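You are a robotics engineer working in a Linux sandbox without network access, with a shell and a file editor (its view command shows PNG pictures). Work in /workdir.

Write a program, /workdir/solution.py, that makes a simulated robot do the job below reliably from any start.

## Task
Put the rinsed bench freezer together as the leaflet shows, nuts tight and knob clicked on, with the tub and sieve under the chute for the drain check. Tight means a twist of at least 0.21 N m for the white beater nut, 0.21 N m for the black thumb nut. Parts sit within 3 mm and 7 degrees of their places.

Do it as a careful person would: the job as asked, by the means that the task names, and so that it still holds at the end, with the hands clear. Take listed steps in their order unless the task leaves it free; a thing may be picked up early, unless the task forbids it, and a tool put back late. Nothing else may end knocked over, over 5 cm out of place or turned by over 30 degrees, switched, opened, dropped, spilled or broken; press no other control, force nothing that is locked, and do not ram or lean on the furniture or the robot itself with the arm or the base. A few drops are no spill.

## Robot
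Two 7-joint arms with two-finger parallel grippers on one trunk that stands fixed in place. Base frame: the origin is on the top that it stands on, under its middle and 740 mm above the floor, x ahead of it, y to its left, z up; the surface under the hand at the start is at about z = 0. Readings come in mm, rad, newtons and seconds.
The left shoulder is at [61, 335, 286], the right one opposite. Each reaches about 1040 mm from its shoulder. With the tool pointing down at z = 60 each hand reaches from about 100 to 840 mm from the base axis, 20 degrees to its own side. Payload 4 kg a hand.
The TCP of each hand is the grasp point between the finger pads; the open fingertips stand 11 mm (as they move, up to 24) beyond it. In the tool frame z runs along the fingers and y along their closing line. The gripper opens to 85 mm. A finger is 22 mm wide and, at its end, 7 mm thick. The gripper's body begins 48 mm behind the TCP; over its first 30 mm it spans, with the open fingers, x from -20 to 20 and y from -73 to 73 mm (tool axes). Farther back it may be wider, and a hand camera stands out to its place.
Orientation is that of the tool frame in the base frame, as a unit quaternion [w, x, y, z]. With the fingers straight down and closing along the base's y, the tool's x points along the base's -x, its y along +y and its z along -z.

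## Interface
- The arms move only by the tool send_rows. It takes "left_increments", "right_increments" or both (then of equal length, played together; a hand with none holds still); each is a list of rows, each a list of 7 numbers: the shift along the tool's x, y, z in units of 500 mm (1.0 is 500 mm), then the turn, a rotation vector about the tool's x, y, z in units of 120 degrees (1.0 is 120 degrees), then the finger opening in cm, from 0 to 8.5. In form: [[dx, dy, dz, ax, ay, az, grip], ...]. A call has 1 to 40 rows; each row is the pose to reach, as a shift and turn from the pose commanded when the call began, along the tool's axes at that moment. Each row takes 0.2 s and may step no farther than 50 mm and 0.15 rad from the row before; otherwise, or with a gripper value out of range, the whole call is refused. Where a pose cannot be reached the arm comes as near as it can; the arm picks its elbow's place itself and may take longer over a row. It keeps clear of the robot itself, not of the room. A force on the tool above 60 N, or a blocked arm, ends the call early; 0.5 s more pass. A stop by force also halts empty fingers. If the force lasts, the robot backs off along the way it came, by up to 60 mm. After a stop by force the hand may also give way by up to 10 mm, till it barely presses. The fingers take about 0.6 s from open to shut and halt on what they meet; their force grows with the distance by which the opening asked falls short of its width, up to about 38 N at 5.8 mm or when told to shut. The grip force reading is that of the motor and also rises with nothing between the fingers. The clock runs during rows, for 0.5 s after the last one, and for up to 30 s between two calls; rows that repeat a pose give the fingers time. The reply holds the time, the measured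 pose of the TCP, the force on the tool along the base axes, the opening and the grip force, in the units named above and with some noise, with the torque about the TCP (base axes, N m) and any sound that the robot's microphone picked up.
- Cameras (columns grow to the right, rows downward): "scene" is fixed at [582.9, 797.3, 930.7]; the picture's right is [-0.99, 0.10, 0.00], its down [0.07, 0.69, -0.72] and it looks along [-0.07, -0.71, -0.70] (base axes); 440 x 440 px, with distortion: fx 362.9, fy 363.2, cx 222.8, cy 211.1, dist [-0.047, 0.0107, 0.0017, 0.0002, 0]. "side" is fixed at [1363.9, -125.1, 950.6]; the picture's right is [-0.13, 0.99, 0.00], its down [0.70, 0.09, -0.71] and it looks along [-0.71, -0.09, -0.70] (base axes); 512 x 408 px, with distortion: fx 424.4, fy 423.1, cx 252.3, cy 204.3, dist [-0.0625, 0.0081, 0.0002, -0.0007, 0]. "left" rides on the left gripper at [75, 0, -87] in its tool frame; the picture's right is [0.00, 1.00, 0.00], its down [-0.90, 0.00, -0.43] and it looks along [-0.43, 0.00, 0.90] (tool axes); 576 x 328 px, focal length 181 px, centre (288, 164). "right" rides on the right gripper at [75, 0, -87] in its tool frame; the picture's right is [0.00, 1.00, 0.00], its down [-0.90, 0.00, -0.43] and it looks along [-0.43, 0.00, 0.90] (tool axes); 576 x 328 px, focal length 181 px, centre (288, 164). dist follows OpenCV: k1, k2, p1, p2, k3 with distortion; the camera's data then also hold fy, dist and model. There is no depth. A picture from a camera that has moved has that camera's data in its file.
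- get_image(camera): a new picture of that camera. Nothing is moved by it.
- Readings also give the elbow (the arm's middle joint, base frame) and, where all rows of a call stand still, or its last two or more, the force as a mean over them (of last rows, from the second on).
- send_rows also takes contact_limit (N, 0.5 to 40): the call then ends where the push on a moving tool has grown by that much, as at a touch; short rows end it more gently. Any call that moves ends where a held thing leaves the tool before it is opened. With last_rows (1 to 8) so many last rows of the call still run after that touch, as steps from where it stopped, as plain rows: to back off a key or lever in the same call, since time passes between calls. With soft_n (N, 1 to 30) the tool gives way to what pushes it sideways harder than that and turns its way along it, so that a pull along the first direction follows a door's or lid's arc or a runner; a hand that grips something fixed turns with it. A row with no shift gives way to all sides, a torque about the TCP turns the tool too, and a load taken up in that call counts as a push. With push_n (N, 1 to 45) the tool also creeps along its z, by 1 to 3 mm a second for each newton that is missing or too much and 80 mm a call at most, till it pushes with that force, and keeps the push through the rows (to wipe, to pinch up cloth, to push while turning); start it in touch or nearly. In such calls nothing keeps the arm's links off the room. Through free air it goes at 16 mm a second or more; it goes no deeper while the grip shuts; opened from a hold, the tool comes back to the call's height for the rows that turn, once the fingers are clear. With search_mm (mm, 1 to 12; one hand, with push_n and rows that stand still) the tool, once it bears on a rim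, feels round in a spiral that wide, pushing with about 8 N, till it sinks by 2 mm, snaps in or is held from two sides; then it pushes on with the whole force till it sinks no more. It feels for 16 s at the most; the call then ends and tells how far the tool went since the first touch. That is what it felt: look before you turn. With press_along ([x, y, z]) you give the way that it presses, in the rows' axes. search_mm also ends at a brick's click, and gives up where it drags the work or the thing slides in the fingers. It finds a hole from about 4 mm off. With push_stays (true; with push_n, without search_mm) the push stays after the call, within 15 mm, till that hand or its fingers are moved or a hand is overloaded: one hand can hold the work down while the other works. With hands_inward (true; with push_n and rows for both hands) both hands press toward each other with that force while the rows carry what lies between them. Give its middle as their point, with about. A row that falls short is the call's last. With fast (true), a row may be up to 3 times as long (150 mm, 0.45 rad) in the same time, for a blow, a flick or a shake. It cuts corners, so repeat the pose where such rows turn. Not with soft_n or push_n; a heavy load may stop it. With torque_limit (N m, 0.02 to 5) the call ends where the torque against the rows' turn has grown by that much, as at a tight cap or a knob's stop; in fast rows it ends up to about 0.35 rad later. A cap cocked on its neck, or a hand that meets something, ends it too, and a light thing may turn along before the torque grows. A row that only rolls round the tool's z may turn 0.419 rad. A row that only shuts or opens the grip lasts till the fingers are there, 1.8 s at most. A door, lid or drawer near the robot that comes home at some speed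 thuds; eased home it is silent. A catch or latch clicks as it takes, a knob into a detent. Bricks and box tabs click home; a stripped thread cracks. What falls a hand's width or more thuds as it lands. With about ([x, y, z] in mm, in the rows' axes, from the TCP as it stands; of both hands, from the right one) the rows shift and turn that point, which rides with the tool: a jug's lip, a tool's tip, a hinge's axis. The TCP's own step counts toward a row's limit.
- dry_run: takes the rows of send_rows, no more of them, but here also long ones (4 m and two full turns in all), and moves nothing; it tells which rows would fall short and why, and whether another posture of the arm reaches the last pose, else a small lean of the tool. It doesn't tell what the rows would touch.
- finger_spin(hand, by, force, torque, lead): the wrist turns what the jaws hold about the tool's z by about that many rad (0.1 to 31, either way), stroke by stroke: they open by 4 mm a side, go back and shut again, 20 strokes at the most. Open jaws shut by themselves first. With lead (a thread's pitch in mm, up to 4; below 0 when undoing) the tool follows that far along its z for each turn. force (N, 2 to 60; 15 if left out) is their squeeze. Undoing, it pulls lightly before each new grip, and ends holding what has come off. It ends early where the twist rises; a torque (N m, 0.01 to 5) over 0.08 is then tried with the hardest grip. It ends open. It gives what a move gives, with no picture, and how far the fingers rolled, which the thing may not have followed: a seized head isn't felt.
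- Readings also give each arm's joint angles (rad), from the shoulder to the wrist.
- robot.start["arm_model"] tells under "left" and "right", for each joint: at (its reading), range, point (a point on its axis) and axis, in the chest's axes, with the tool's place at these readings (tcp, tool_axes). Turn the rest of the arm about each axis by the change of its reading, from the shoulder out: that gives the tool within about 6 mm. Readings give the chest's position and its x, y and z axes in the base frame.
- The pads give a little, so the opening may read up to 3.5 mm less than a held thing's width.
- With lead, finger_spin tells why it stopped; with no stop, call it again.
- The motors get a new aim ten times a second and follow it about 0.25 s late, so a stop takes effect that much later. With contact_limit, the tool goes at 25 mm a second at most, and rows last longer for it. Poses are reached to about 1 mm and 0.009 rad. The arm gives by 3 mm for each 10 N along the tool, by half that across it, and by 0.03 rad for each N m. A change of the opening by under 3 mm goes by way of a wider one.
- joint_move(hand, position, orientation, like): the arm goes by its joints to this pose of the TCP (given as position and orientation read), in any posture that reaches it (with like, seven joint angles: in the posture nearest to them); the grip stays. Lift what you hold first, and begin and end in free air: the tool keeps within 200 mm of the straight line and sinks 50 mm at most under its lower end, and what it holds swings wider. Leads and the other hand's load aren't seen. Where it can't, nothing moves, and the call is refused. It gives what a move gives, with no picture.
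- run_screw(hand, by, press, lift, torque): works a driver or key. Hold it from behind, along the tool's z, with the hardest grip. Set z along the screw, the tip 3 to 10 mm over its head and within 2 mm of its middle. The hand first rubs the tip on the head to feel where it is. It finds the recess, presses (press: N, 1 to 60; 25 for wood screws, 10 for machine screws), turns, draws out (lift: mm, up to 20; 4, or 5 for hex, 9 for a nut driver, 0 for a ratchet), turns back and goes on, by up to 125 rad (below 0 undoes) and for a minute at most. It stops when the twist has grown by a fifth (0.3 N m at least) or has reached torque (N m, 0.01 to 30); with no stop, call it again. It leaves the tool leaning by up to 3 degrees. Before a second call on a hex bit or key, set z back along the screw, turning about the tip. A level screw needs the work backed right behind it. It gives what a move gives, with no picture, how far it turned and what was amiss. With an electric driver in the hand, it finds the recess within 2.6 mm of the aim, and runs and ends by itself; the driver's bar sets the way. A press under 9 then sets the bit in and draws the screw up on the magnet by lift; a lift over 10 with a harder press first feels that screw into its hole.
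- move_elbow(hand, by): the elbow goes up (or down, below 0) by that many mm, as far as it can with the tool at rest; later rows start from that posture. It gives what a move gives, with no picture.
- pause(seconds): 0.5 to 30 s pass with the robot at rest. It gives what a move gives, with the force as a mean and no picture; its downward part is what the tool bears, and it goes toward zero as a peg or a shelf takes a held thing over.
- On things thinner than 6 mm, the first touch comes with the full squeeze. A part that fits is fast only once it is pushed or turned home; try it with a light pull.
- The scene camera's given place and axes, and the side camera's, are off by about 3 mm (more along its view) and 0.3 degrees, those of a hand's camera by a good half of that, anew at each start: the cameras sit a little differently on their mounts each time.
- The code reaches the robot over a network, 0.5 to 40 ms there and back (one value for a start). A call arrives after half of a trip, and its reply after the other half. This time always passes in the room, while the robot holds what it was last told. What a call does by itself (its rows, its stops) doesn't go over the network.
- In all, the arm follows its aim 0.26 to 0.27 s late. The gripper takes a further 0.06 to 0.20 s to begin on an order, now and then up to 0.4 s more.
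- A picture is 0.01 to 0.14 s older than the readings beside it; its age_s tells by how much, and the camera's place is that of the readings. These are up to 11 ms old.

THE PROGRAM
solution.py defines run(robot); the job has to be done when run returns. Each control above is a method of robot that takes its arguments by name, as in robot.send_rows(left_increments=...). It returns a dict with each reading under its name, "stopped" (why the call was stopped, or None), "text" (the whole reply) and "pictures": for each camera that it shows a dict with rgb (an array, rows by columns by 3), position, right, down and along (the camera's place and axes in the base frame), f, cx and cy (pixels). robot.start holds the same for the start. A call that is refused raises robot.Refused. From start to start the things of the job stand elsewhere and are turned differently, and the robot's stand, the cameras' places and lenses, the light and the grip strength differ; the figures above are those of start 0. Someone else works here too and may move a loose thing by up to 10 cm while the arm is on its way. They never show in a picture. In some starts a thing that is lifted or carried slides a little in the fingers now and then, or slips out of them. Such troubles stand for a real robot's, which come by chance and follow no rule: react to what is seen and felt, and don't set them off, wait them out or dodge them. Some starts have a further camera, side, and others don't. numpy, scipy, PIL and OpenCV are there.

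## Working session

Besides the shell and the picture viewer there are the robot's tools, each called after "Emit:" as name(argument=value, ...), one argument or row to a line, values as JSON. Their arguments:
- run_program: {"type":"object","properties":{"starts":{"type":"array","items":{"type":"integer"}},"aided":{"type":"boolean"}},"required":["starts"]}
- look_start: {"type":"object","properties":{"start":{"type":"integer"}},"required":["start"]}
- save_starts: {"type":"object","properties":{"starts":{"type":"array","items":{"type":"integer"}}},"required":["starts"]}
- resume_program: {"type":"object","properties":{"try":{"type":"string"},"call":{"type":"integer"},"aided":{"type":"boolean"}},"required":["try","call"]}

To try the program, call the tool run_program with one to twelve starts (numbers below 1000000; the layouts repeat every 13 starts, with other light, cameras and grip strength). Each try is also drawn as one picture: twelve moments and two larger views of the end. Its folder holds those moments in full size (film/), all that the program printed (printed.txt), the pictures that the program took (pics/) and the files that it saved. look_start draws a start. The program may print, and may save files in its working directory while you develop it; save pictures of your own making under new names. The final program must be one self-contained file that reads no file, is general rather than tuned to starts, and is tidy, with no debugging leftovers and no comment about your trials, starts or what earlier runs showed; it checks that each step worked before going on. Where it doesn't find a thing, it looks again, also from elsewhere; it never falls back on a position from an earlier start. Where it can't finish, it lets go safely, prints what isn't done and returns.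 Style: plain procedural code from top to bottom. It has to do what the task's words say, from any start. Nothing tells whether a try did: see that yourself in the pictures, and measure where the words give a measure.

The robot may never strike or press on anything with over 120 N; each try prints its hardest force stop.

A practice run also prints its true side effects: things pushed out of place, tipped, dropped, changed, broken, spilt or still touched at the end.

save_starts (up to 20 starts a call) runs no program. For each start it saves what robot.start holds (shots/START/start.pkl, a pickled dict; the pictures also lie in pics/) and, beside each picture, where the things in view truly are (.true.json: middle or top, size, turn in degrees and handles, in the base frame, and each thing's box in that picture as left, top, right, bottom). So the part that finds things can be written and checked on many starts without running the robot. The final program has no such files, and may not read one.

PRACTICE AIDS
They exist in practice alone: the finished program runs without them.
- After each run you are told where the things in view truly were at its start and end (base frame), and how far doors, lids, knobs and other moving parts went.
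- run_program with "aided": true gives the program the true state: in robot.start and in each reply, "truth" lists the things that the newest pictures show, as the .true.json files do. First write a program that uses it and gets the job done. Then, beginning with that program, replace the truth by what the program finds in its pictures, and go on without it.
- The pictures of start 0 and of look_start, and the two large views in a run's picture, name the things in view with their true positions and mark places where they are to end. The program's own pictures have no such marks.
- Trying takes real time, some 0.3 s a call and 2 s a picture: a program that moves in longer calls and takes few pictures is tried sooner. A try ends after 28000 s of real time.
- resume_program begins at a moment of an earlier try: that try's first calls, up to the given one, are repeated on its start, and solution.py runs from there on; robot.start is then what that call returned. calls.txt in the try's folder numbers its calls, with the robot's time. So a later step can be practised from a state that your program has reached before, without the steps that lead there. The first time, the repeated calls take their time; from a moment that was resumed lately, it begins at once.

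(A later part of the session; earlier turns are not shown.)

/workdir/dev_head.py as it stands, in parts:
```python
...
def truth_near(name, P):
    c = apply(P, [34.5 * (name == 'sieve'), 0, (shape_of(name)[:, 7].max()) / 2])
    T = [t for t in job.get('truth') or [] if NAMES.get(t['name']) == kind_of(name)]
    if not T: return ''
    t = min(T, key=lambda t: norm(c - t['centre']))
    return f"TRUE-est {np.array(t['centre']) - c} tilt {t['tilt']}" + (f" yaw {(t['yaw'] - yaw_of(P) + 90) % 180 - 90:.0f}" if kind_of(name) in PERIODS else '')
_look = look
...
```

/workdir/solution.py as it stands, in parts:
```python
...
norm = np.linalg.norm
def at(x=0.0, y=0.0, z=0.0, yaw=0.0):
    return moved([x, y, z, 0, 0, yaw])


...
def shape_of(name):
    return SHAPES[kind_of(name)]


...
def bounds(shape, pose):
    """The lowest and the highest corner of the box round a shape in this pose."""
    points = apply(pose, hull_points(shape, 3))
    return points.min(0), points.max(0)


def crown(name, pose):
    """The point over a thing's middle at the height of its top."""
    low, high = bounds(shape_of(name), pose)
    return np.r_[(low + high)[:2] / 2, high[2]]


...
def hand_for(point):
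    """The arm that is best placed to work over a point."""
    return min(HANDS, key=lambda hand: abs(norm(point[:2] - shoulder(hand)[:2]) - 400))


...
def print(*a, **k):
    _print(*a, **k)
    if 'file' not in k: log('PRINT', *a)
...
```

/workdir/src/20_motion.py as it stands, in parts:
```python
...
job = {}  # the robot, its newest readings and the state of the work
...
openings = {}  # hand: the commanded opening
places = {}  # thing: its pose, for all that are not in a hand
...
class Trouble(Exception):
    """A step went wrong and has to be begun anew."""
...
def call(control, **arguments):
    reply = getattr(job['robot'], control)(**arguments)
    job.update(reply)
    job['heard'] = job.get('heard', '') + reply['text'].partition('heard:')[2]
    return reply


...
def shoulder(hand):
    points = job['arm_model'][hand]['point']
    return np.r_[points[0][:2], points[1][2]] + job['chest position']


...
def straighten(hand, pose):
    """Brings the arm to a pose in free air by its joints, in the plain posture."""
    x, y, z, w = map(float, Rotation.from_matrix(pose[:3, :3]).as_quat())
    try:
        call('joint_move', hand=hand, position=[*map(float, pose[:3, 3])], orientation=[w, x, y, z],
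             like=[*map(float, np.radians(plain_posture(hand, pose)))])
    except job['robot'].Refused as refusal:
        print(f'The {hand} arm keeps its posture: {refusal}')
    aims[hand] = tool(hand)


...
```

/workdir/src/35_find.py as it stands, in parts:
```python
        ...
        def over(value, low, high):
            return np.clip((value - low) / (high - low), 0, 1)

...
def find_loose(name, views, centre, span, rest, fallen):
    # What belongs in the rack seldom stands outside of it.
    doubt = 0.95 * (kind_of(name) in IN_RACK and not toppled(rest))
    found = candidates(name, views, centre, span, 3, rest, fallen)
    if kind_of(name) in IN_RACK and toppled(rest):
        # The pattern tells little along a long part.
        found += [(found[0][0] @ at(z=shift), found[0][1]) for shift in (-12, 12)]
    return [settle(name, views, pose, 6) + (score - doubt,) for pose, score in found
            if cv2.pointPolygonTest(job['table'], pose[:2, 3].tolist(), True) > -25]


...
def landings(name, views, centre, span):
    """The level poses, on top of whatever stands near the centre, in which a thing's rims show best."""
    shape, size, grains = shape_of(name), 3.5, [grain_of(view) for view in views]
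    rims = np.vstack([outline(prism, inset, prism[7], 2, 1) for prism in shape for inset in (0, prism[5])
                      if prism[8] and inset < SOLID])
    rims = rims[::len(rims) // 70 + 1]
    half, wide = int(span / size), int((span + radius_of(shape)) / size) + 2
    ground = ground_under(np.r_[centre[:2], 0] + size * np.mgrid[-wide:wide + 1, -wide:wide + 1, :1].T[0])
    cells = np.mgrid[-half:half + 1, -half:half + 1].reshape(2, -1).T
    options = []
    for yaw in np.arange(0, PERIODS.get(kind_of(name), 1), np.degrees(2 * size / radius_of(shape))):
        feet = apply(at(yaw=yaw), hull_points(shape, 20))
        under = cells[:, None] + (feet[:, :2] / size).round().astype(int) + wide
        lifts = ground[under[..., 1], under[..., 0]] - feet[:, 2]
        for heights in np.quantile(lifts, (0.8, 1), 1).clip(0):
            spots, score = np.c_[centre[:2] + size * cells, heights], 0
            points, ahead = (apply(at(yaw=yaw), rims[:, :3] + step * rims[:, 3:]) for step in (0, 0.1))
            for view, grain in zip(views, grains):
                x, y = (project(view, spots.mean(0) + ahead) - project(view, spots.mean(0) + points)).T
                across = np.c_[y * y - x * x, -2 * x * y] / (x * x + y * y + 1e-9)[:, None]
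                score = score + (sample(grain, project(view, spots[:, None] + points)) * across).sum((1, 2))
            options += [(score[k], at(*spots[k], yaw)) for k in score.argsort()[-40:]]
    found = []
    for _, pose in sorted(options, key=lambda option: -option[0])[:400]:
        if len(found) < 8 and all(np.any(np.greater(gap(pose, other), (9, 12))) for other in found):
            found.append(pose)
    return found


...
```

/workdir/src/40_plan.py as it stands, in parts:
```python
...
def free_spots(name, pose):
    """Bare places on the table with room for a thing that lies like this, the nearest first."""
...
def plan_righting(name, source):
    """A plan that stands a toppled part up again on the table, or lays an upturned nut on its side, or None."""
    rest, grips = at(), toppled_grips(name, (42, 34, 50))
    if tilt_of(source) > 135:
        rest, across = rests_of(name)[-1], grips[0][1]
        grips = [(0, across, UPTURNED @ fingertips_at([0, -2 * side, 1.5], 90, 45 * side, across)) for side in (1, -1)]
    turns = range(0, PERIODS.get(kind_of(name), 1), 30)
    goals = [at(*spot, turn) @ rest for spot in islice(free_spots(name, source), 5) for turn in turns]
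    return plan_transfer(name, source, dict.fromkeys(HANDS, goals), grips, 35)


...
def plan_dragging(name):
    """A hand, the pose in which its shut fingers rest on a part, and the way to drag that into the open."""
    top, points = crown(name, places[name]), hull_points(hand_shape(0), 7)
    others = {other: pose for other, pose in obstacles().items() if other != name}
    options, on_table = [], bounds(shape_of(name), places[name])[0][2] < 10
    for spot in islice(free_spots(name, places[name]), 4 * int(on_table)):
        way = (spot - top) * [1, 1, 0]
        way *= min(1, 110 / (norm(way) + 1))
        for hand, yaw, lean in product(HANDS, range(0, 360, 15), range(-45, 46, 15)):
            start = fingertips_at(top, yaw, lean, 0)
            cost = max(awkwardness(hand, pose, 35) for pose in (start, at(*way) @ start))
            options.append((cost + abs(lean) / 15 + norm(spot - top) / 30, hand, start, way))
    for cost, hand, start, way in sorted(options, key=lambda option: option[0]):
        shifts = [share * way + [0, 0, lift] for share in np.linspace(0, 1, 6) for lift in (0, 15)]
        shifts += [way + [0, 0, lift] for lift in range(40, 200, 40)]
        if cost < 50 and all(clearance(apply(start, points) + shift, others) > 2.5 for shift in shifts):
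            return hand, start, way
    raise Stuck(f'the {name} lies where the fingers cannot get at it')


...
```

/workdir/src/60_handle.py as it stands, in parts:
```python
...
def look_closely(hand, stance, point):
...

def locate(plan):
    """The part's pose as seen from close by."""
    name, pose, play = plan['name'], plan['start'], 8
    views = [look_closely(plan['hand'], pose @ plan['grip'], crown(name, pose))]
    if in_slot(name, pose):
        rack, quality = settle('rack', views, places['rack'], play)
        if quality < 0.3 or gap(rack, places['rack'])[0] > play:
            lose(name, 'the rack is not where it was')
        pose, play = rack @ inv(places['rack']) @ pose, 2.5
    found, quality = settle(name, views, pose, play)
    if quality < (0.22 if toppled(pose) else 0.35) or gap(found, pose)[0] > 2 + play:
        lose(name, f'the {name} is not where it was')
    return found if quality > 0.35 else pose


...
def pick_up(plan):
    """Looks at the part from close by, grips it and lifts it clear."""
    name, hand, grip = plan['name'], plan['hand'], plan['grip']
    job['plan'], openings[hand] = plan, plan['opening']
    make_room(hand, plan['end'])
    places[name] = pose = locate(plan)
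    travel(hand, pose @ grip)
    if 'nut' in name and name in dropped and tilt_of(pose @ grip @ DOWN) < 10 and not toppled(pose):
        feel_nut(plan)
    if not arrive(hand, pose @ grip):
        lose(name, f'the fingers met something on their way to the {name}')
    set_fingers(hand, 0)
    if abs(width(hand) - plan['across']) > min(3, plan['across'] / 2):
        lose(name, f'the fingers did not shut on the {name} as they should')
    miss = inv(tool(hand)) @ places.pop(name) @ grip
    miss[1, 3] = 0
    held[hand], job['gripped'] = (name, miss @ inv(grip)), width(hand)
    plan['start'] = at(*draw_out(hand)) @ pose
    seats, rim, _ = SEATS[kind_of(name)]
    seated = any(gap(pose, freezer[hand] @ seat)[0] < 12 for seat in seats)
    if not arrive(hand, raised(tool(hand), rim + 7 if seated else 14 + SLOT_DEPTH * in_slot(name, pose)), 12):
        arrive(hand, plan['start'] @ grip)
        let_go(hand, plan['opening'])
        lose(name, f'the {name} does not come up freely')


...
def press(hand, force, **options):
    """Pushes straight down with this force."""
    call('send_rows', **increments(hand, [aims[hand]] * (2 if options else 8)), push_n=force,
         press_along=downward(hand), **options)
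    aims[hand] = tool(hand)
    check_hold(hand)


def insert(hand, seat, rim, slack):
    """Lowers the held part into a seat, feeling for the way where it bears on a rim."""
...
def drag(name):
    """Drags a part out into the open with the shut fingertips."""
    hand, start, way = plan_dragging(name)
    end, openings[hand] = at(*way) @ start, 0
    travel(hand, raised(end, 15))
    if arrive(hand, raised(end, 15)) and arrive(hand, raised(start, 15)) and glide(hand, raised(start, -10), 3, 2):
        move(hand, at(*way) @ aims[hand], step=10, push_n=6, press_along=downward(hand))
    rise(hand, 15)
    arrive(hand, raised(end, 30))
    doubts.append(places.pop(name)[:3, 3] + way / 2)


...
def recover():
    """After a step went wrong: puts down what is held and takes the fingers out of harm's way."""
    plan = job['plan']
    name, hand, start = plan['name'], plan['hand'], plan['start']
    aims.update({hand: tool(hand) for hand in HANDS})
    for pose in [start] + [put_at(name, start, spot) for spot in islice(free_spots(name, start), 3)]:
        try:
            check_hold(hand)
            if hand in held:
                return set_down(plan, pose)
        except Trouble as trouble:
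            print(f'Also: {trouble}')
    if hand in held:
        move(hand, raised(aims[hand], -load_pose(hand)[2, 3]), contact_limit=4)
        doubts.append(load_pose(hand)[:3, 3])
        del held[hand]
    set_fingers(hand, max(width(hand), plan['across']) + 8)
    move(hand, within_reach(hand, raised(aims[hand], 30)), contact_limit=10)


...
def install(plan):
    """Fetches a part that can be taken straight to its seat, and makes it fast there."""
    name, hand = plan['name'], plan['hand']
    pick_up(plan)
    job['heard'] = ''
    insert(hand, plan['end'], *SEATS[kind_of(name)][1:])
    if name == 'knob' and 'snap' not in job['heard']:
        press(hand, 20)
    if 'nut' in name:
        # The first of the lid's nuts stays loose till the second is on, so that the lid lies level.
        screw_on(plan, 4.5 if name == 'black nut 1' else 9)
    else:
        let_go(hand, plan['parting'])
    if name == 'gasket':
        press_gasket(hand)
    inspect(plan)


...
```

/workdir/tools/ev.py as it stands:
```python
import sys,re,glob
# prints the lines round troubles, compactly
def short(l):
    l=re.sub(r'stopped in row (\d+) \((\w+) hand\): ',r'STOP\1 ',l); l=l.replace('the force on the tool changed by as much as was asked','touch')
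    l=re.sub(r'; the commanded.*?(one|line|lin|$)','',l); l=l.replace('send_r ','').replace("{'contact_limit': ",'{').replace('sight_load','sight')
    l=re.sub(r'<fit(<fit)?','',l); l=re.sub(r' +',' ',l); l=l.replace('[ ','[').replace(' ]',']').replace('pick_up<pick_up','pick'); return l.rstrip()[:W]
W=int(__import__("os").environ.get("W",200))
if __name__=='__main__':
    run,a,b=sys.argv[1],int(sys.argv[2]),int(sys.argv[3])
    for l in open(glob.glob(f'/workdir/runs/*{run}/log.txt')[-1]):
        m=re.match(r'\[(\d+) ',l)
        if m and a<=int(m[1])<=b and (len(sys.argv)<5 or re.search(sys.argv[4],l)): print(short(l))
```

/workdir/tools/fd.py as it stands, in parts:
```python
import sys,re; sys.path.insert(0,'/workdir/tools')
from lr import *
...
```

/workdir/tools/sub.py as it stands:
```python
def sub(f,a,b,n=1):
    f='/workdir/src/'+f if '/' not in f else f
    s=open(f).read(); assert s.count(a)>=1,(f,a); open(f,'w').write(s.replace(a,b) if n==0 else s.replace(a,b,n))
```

```bash
cd /workdir; for r in 33 34 35 36 37 38 39 40 41 42; do echo == $r; W=135 python3 tools/ev.py 028_start$r 60 999 'FOUND|PRINT|DRAG|PICK|RECOV|DROP' | sed 's/rolls.*open[ 0-9.]*//; s/PRINT Trying again: //; s/TRUE-est/T/' | cut -c1-112; done
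```

```text
== 33
[63 132s] PICK gate right lean 0 [604.4 -509.4 8.] -> [469.3 -250.4 90.]
[76 156s] DROP gate row 0 [518. -133.1 22.]
[77 157s] the gate has slipped out of the fingers
[88 170s] FOUND gate [657.5 -122.1 20.5 -68.6 69.7 68.6] T [-180.3 -147.9 -6.5] tilt 88 yaw 7
[88 170s] PICK gate left lean 48 [657.5 -122.1 20.5] -> [445.9 309.6 0.]
[93 190s] the gate is not where it was
[105 210s] FOUND gate None
[114 226s] FOUND gate None
[148 282s] FOUND gate None
[180 356s] FOUND gate [604.9 -510.2 8. 0. -0. -97.2] T [-126.9 290.2 -44.] tilt 88 yaw -82
[180 356s] PICK gate right lean 0 [604.9 -510.2 8.] -> [469.3 -250.4 90.]
[188 400s] the fingers did not shut on the gate as they should
[199 412s] FOUND gate None
[208 432s] FOUND gate [186.5 -503.1 20.5 -71.2 68. 71.2] T [293.9 233.1 -6.5] tilt 88 yaw 67
[208 432s] DRAG gate [182.9 -453.1 41.]
[223 469s] FOUND gate None
[232 488s] FOUND gate [185.9 -477.2 20.5 -72.2 67.4 72.2] T [295.5 207.3 -6.5] tilt 88 yaw 81
[232 488s] DRAG gate [181.4 -427.3 41.]
[247 524s] FOUND gate None
[256 542s] FOUND gate [184.8 -477.1 20.5 -70.6 68.4 70.6] T [294.7 207.1 -6.5] tilt 88 yaw 66
[256 542s] DRAG gate [182.3 -427.1 41.]
[270 578s] FOUND gate None
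[279 597s] FOUND gate [459.7 -245.2 72.4 -1. -0.1 90.1] T [18.9 24.6 -108.4] tilt 88 yaw -89
[279 597s] DRAG gate [458.7 -244.7 172.5]
[279 597s] PRINT STUCK the gate lies where the fingers cannot get at it
== 34
[70 144s] PICK white nut right lean 135 [597.1 -365.9 18.] -> [596.2 -381. 13.7]
[84 171s] PICK white nut right lean 90 [597.7 -381. 13.7] -> [589.8 -393.6 13.7]
[88 193s] the white nut is not where it was
[99 204s] FOUND white nut [598.2 -412.7 0. 0. -0. -0.] T [-1.2 0.7 -0.] tilt 0
[99 204s] PICK white nut right lean 0 [598.2 -412.7 0.] -> [356.2 -250. 155.5]
[110 231s] RECOVERED white nut
[119 244s] PICK gate right lean 0 [576.4 -524.6 8.] -> [469.6 -250.1 90.]
[132 267s] DROP gate row 0 [506.5 -125.1 22.]
[133 268s] the gate has slipped out of the fingers
[144 282s] FOUND gate [511. -125.9 20.5 -69.9 68.9 69.9] T [-2.2 1.9 0.5] tilt 90 yaw -89
[144 282s] DRAG gate [509.7 -75.9 41.]
[162 333s] FOUND gate [498.1 -117.9 3. 3.9 122.8 127.9] T [-0.3 1. -0.] tilt 88 yaw -0
[162 333s] DRAG gate [500.9 -68.6 12.5]
[180 386s] FOUND gate [409.5 19.6 3. 87.6 -4.1 -4.3] T [0.1 11.2 -0.] tilt 88 yaw -2
[180 386s] PICK sieve right lean 0 [345.1 -55.6 0.] -> [276.2 -34.6 0.]
[196 427s] PICK chute left lean 0 [439.1 42.3 -0.] -> [349.6 244.7 0.]
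[207 452s] the chute has slipped out of the fingers
[218 463s] FOUND chute [399.3 126.1 0. 0. 0. 94.8] T [-1.3 0.9 0.1] tilt 0 yaw 0
[218 463s] PICK gate right lean 88 [409.5 19.6 3.] -> [493.7 51.7 3.]
[233 504s] PICK gate left lean 46 [493.4 52.3 3.] -> [206.2 130. 0.]
[252 551s] PICK gate right lean 0 [207.2 129.8 0.] -> [469.6 -250.1 90.]
[257 565s] the gate is not where it was
[268 576s] FOUND gate [174.2 232.7 3. 87. 13.1 13.6] T [-0.9 0.1 -0.] tilt 88 yaw -0
[268 576s] PICK gate left lean 68 [174.2 232.7 3.] -> [144.9 213. 3.]
== 35
[63 136s] PICK gate right lean 0 [561.5 -583.9 8.] -> [468.1 -250.6 90.]
[76 160s] DROP gate row 0 [527.1 -132.9 22.]
[77 161s] the gate has slipped out of the fingers
[88 176s] FOUND gate None
[97 194s] FOUND gate None
[132 253s] FOUND gate None
[164 329s] FOUND gate None
[164 329s] PRINT STUCK the gate is not to be seen
[169 365s] PICK scraper 1 right lean 0 [549.1 -700.7 8.] -> [354.7 -298.8 101.5]
[181 386s] DROP scraper 1 row 0 [395. -447.9 22.]
[182 387s] the scraper 1 has slipped out of the fingers
[193 400s] FOUND scraper 1 [404.3 -432.9 3.7 -82.1 -34. 35.8] T [0.1 0.4 -0.4] tilt 87 yaw 0
[193 400s] FOUND gate None
[193 400s] PICK scraper 1 right lean 88 [404.3 -432.9 3.7] -> [324.1 -436.8 3.7]
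[207 462s] PICK scraper 1 right lean 45 [323.4 -435. 3.7] -> [464.7 -820.5 0.]
[222 493s] PICK scraper 1 right lean 0 [464.8 -821. 0.] -> [354.8 -202.2 101.5]
[231 509s] RECOVERED scraper 1
== 36
[70 143s] DRAG white nut [629.9 -227.7 18.]
[86 171s] FOUND white nut [629.1 -253.8 0. -0. -0. 0.] T [-0.1 0.8 3.] tilt 52
[86 171s] PICK white nut right lean 0 [629.1 -253.8 0.] -> [355.3 -249.4 155.5]
[94 186s] the white nut lies upside down
[96 189s] DRAG white nut [629.2 -253.5 18.]
[112 218s] FOUND white nut [629.9 -231.9 -0. 0. -0. -0.] T [0.1 -1.1 0.] tilt 0
[112 218s] PICK white nut right lean 0 [629.9 -231.9 -0.] -> [355.3 -249.4 155.5]
[123 240s] RECOVERED white nut
[132 252s] PICK gate right lean 0 [586.4 -502.5 8.] -> [468.7 -249.4 90.]
[145 275s] DROP gate row 0 [531.1 -120.7 22.]
[146 276s] the gate has slipped out of the fingers
[157 288s] FOUND gate [649.8 -129.2 20.5 -68.9 69.5 68.9] T [-123.3 -47.8 -0.5] tilt 75 yaw -30
[157 288s] PICK gate left lean 48 [649.8 -129.2 20.5] -> [445.3 310.6 0.]
[165 315s] the fingers did not shut on the gate as they should
[177 335s] FOUND gate None
[186 350s] FOUND gate None
[221 406s] FOUND gate None
[253 482s] FOUND gate [235.1 -533.5 20.5 72.2 67.4 -72.2] T [295.4 456.4 -0.5] tilt 75 yaw 71
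[253 482s] DRAG gate [230.5 -583.5 41.]
[268 538s] FOUND gate None
[278 560s] FOUND gate None
== 37
[63 134s] PICK gate right lean 0 [568.2 -568.7 8.] -> [467.6 -249.4 90.]
[76 155s] DROP gate row 0 [524.5 -373.1 22.]
[77 156s] the gate has slipped out of the fingers
[88 169s] FOUND gate [552. -349.4 3. 78.6 -46.3 -48.2] T [0.7 -0.4 -0.] tilt 88 yaw 0
[88 169s] DRAG gate [512.1 -370.8 12.5]
[88 169s] PRINT STUCK the gate lies where the fingers cannot get at it
[93 191s] PICK scraper 1 right lean 0 [571.1 -686.6 8.] -> [354.2 -297.7 101.5]
[106 214s] DROP scraper 1 row 0 [360.1 -445.3 22.]
[107 215s] the scraper 1 has slipped out of the fingers
[121 231s] FOUND scraper 1 [377.8 -436. 4.3 86.9 5. 5.2] T [0.4 -0. -1.1] tilt 87 yaw 0
[121 231s] PICK scraper 1 right lean 45 [377.8 -436. 4.3] -> [384.2 -829.4 0.]
[136 274s] PICK scraper 1 right lean 0 [383.7 -829.8 0.] -> [354.2 -201.1 101.5]
[143 285s] RECOVERED scraper 1
== 38
[70 143s] PICK black nut 1 left lean 135 [537.4 187.6 18.] -> [585.3 150. 13.6]
[85 173s] PICK black nut 1 left lean 90 [585.2 150.5 13.6] -> [529. 197.3 13.6]
[99 210s] PICK black nut 1 left lean 48 [529.7 196.5 13.6] -> [585.3 141. 0.]
[113 234s] PICK black nut 1 right lean 0 [585.7 141.6 0.] -> [375.1 -158.1 190.5]
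[122 255s] the black nut 1 lies upside down
[124 258s] PICK black nut 1 left lean 135 [586.6 143.1 18.] -> [575.3 270. 13.6]
[139 290s] PICK black nut 1 left lean 48 [574.5 269. 13.6] -> [525.3 311. 0.]
[153 315s] PICK black nut 1 left lean 0 [524.6 311. 0.] -> [375.2 -159.2 190.5]
[167 341s] RECOVERED black nut 1
[176 350s] PICK scraper 1 right lean 0 [527.9 -715.1 8.] -> [355.3 -297.3 101.5]
[189 373s] DROP scraper 1 row 0 [377.7 -445.2 22.]
[190 374s] the scraper 1 has slipped out of the fingers
[201 385s] FOUND scraper 1 [370.4 -460.6 3.1 73. -56.8 -59.8] T [-0.3 -2.2 4.2] tilt 78 yaw -0
[201 385s] PICK gasket right lean 0 [355.2 -426. 0.] -> [155.3 101. 0.]
[220 445s] PICK scraper 1 right lean 87 [370.4 -460.6 3.1] -> [376.9 -485.8 3.7]
[224 455s] the scraper 1 is not where it was
[235 466s] FOUND scraper 1 [369.9 -484.3 4.3 -59.3 -78.1 82.3] T [0.1 -0.8 -1.1] tilt 87 yaw 0
[235 466s] PICK scraper 1 right lean 87 [369.9 -484.3 4.3] -> [326.1 -457.5 3.7]
[249 505s] PICK scraper 1 right lean 45 [326.1 -457.4 3.7] -> [585.3 -419. 0.]
[262 531s] PICK scraper 1 right lean 0 [586. -420.3 0.] -> [355.3 -297.3 101.5]
[269 541s] RECOVERED scraper 1
== 39
[60 134s] PICK gate right lean 0 [742.1 -196.9 8.] -> [473.1 -93. 90.]
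[73 153s] DROP gate row 0 [602.8 -129.1 22.]
[74 154s] the gate has slipped out of the fingers
[85 166s] FOUND gate [573.7 -113.9 3. 87.5 6.1 6.3] T [0.4 0.3 9.] tilt 98 yaw -1
[85 166s] PICK gate right lean 54 [573.7 -113.9 3.] -> [212.8 -353. 0.]
[100 220s] PICK gate left lean 0 [213.5 -353. 0.] -> [472.5 -93.4 90.]
[114 257s] the left hand does not get to [214. -353. 148.]
[116 260s] PICK gate right lean 20 [213.5 -353. 0.] -> [473.1 -93. 90.]
[121 273s] the gate is not where it was
[132 285s] FOUND gate [213.9 -374.1 3. 10.2 -119.6 -124.5] T [0.5 -0.1 -0.] tilt 88 yaw -1
[132 285s] PICK gate left lean 88 [213.9 -374.1 3.] -> [160.6 -125.6 3.]
[146 334s] PICK gate left lean 46 [160.8 -124.8 3.] -> [112.8 -133. 0.]
[159 361s] PICK gate right lean 10 [111.8 -133.1 0.] -> [473.1 -93. 90.]
[168 380s] RECOVERED gate
[177 393s] PICK scraper 1 right lean 20 [835.4 -269.3 8.] -> [358.7 -138.8 101.5]
[190 414s] DROP scraper 1 row 0 [577.1 -278.4 22.]
[191 415s] the scraper 1 has slipped out of the fingers
[202 426s] FOUND scraper 1 [582.1 -282.1 11.5 104.9 -35.3 106.7] T [-0.6 0.2 -0.1] tilt 88 yaw 0
[202 426s] PICK scraper 1 right lean 55 [582.1 -282.1 11.5] -> [842.8 -363. 0.]
[216 465s] DRAG scraper 1 [845.7 -361.7 66.5]
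[231 484s] FOUND scraper 1 None
[240 508s] FOUND scraper 1 None
[253 534s] the right hand was stopped on its way: STOP7 the held thing left the tool
[264 544s] FOUND scraper 1 None
== 40
[70 142s] PICK white nut right lean 135 [575.5 -719.5 18.] -> [615.8 -831.2 13.7]
[84 168s] PICK white nut right lean 90 [615.6 -830.5 13.7] -> [612.1 -763.8 13.7]
[98 199s] PICK white nut right lean 48 [612.1 -763.7 13.7] -> [555.8 -720.2 0.]
[114 232s] PICK white nut right lean 0 [557.6 -720.6 0.] -> [355.8 -250.2 155.5]
[122 246s] the white nut lies upside down
[124 249s] PICK white nut right lean 135 [554.3 -719.1 18.] -> [605.8 -821.2 13.7]
[138 274s] PICK white nut right lean 90 [605.2 -820.8 13.7] -> [562.1 -773.8 13.7]
[142 286s] the white nut is not where it was
[153 297s] FOUND white nut [605.7 -807.4 0. 0. -0. -0.] T [-0.7 0.4 -0.] tilt 0
[153 297s] PICK white nut right lean 10 [605.7 -807.4 0.] -> [595.8 -740.2 0.]
[167 323s] PICK white nut right lean 0 [595.3 -740.2 0.] -> [355.8 -250.2 155.5]
[178 339s] RECOVERED white nut
[186 351s] PICK gate right lean 0 [598.7 -525.8 8.] -> [469.2 -250.1 90.]
[199 375s] DROP gate row 0 [511.1 -124.9 22.]
[200 376s] the gate has slipped out of the fingers
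[211 390s] FOUND gate [500. -127.1 3.1 -1.1 -0.7 108.2] T [2. 1.1 0.9] tilt 5 yaw -0
[211 390s] PICK pan right lean 0 [545.6 -93.3 -0.] -> [265.8 259.8 0.]
[227 435s] DRAG gate [498.4 -127. 103.1]
[242 458s] FOUND gate None
[251 474s] FOUND gate None
[282 522s] FOUND gate None
[314 596s] FOUND gate None
[314 596s] PRINT STUCK the gate is not to be seen
== 41
[63 134s] PICK gate right lean 0 [553.9 -587.3 8.] -> [469.2 -249.5 90.]
[75 157s] DROP gate row 0 [531.9 -129.2 22.]
[76 158s] the gate has slipped out of the fingers
[87 171s] FOUND gate [650.5 -137.9 20.5 -68.1 70.1 68.1] T [-147.9 20.9 -1.5] tilt 75 yaw 63
[87 171s] PICK gate left lean 48 [650.5 -137.9 20.5] -> [415.8 310.5 0.]
[95 196s] the fingers did not shut on the gate as they should
[107 215s] FOUND gate None
[116 231s] FOUND gate None
[151 286s] FOUND gate None
[183 356s] FOUND gate None
[183 356s] PRINT STUCK the gate is not to be seen
[188 392s] PICK scraper 1 right lean 0 [557.5 -650.6 8.] -> [355.8 -297.8 101.5]
[200 411s] DROP scraper 1 row 0 [402.5 -452.6 22.]
[201 412s] the scraper 1 has slipped out of the fingers
[212 424s] FOUND scraper 1 [400.4 -450.3 4.3 -25.2 -109.6 115.5] T [-0.9 -0.8 -1.1] tilt 87 yaw -1
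[212 424s] FOUND gate [552.6 -586.9 8. -0. 0. 94.] T [-48.6 519.9 -39.] tilt 75 yaw -60
[212 424s] PICK scraper 1 right lean 87 [400.4 -450.3 4.3] -> [410.4 -508.6 3.7]
[226 469s] PICK scraper 1 right lean 45 [410.8 -508.1 3.7] -> [445.8 -589.5 0.]
[240 497s] PICK scraper 1 right lean 0 [446.7 -589.4 0.] -> [355.8 -201.2 101.5]
[248 514s] RECOVERED scraper 1
== 42
[70 145s] PICK white nut right lean 135 [609.3 -438.6 18.] -> [605.4 -431.5 13.7]
[84 173s] PICK white nut right lean 90 [604.8 -432.5 13.7] -> [599. -446.9 13.7]
[102 215s] PICK white nut right lean 48 [598.5 -447.3 13.7] -> [445.4 -440.5 0.]
[116 248s] PICK white nut right lean 0 [444.1 -441.8 0.] -> [355.4 -250.5 155.5]
[124 260s] the white nut lies upside down
[126 263s] PICK white nut right lean 135 [441.5 -443.5 18.] -> [525.4 -401.5 13.7]
[140 291s] PICK white nut right lean 90 [524.3 -402.1 13.7] -> [519. -394.1 13.7]
[154 324s] PICK white nut right lean 48 [518.5 -393.7 13.7] -> [615.4 -390.5 0.]
[168 353s] PICK white nut right lean 0 [616.8 -391.1 0.] -> [355.4 -250.5 155.5]
[176 369s] the white nut lies upside down
[178 372s] PICK white nut right lean 135 [616.9 -391.8 18.] -> [615.4 -381.5 13.7]
[192 396s] PICK white nut right lean 48 [617.1 -381.4 13.7] -> [545.4 -410.5 0.]
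[196 406s] the white nut is not where it was
[211 434s] FOUND white nut [618.7 -415.5 0. 0. -0. -0.] T [-0.7 0.5 -0.] tilt 0
[211 434s] PICK white nut right lean 0 [618.7 -415.5 0.] -> [355.4 -250.5 155.5]
[219 457s] the white nut lies upside down
[221 459s] PICK white nut right lean 135 [618.7 -415.4 18.] -> [615.4 -401.5 13.7]
[225 466s] the white nut is not where it was
[236 478s] FOUND white nut [555.4 -378.3 0. 0. 0. -0.] T [-0.4 0.3 -0.] tilt 0
[236 478s] PICK white nut right lean 0 [555.4 -378.3 0.] -> [355.4 -250.5 155.5]
[244 498s] the white nut lies upside down
[246 501s] PRINT STUCK the white nut could not be fitted
[260 517s] PICK gate right lean 0 [581.6 -564.4 8.] -> [468.8 -250.6 90.]
[273 544s] DROP gate row 0 [523.1 -121.2 22.]
[274 545s] the gate has slipped out of the fingers
[285 559s] FOUND gate [650.8 -122.2 20.5 -68.8 69.6 68.8] T [-188.4 19.2 2.5] tilt 90 yaw 49
[285 559s] PICK gate left lean 56 [650.8 -122.2 20.5] -> [235.4 89.5 0.]
[290 579s] the gate is not where it was
[302 598s] FOUND gate None
```

```bash
cd /workdir; export OMP_NUM_THREADS=1; for r in runs/024* runs/026* runs/027*; do awk '/PICK knob/{k=1} /PICK pan/{k=0} k&&/heard/{s=s" "$4":"substr($0,index($0,"heard"),32)} /PICK knob/{n++} END{if(n)print n, s}' $r/log.txt; done | sort | uniq -c | sort -rn | cut -c1-150 | head
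cat > /tmp/p.py <<'E'
import sys; sys.path.insert(0,'/workdir/tools')
from sub import sub
sub('20_motion.py',"""    reply = getattr(job['robot'], control)(**arguments)
""","""    try:
        reply = getattr(job['robot'], control)(**arguments)
    except job['robot'].Refused as refusal:
        raise Trouble(f'{control} was refused: {refusal}') from None
""")
sub('20_motion.py',"""    except job['robot'].Refused as refusal:
        print(f'The {hand} arm keeps its posture: {refusal}')""","""    except Trouble as trouble:
        print(f'The {hand} arm keeps its posture: {trouble}')""")
sub('40_plan.py',"""    options, on_table = [], bounds(shape_of(name), places[name])[0][2] < 10
    for spot in islice(free_spots(name, places[name]), 4 * int(on_table)):
""","""    options = []
    # A tall thing would only be knocked over.
    for spot in islice(free_spots(name, places[name]), 4 if top[2] < 50 else 0):
""")
sub('40_plan.py',"""    goals = [at(*spot, turn) @ rest for spot in islice(free_spots(name, source), 5) for turn in turns]
""","""    centre = shoulder(hand_for(places['freezer'][:3, 3]))
    spots = (spot for spot in free_spots(name, source) if 300 < norm((spot - centre)[:2]) < 680)
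    goals = [at(*spot, turn) @ rest for spot in islice(spots, 5) for turn in turns]
""")
sub('60_handle.py','''def locate(plan):
    """The part's pose as seen from close by."""
    name, pose, play = plan['name'], plan['start'], 8
    views = [look_closely(plan['hand'], pose @ plan['grip'], crown(name, pose))]
''','''def locate(name, pose, hand, stance):
    """The part's pose as the hand sees it from close by, turned like the stance."""
    views, play = [look_closely(hand, stance, crown(name, pose))], 8
''')
sub('60_handle.py',"places[name] = pose = locate(plan)","places[name] = pose = locate(name, plan['start'], hand, plan['start'] @ grip)")
sub('60_handle.py',"""    end, openings[hand] = at(*way) @ start, 0
""","""    locate(name, places[name], hand, start)
    end, openings[hand] = at(*way) @ start, 0
""")
sub('35_find.py',"""            if cv2.pointPolygonTest(job['table'], pose[:2, 3].tolist(), True) > -25]""","""            if cv2.pointPolygonTest(job['table'], crown(name, pose)[:2].tolist(), True) > (5 if fallen else -25)]""")
E
python3 /tmp/p.py; cat src/[0-8]*.py > solution.py; python3 -m py_compile solution.py; awk 'length>120{print FILENAME": "FNR}' src/*.py; python3 -m pyflakes solution.py 2>&1 | head; python3 - <<'E'
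import re,ast
s=open('/workdir/solution.py').read(); t=ast.parse(s)
names=[n.name for n in t.body if isinstance(n,(ast.FunctionDef,ast.ClassDef))]+[x.id for n in t.body if isinstance(n,ast.Assign) for y in n.targets for x in ast.walk(y) if isinstance(x,ast.Name)]
print('unused',[n for n in names if len(re.findall(r'\b'+n+r'\b',s))<2], 'dups',[n for n in set(names) if names.count(n)>1])
import builtins
known=set(names)|set(dir(builtins))|{a.asname or a.name for n in t.body if isinstance(n,(ast.Import,ast.ImportFrom)) for a in n.names}
for f in t.body:
    if isinstance(f,ast.FunctionDef):
        loc={x.id for x in ast.walk(f) if isinstance(x,ast.Name) and not isinstance(x.ctx,ast.Load)}|{x.arg for x in ast.walk(f) if isinstance(x,ast.arg)}|{x.name for x in ast.walk(f) if isinstance(x,(ast.FunctionDef,ast.ExceptHandler))}
        bad={x.id for x in ast.walk(f) if isinstance(x,ast.Name)}-loc-known
        if bad: print(f.name,bad)
E
timeout 100 python3 tools/fd.py 027_start37@555 027_start35@471 027_start35@174 | cut -c1-150 & timeout 100 python3 tools/remap.py 027_start39 2>&1 | tail -22 | cut -c1-130; wait
```

```text
     17 1  insert<install<fit:heard: snap
      1 4  carry<insert<install:heard: thud insert<install<fit:heard: snap
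      1 2  insert<install<fit:heard: snap
      1 2  carry<insert<install:heard: thud insert<install<fit:heard: snap
      1 1  travel<carry<insert:heard: thud / stops so far: 1
      1 1  insert<install<fit:heard: snap / hardest press of b
      1 1  carry<insert<install:heard: thud, thud, thud
python3.13: No module named pyflakes
unused ['run'] dups []
027_start37@555 gate 7s t88/88 err [ 0.8  0.1 -0. ] z5.0 | landed q0.09 t5/88 err [  4.5  13.3 -43. ] z5.0 | on 2.4 0s
027_start35@471 gate 7s t88/88 err [ 0.7 -0.3 -0. ] z5.0 | landed q0.17 t3/88 err [ 35.2 -11.  -42.9] z5.0 | drag right lean 0 roll -10 [ -4.31 -67.55
027_start35@174 scraper 2 11s t87/87 err [ 0.2  0.3 -1.1] z5.0 | landed q0.24 t3/87 err [-11.7 -12.5 -28.1] z5.0 | on 5.6 0s
== 027_start39 bad [] weak [(2.35, 0.78, 'hopper'), (2.36, 0.73, 'knob'), (2.41, 0.67, 'scraper 2')] black nut 1: [aside l30 c4 [1
   table [-307.29 -733.08] [1042.71  476.92] least margin 17
```

```bash
cd /workdir; python3 - <<'E'
import sys; sys.path.insert(0,'/workdir/tools')
from sub import sub
sub('60_handle.py',"""        press(hand, 20)
""","""        press(hand, 20)
        if 'snap' not in job['heard']:
            raise Trouble('the knob does not click on')
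""")
E
cat src/[0-8]*.py > solution.py; python3 -m py_compile solution.py; rm -rf src_v5; cp -r src src_v5; grep -c "" solution.py; grep -n "open(\|pickle\|truth" solution.py
```

```text
1914
```

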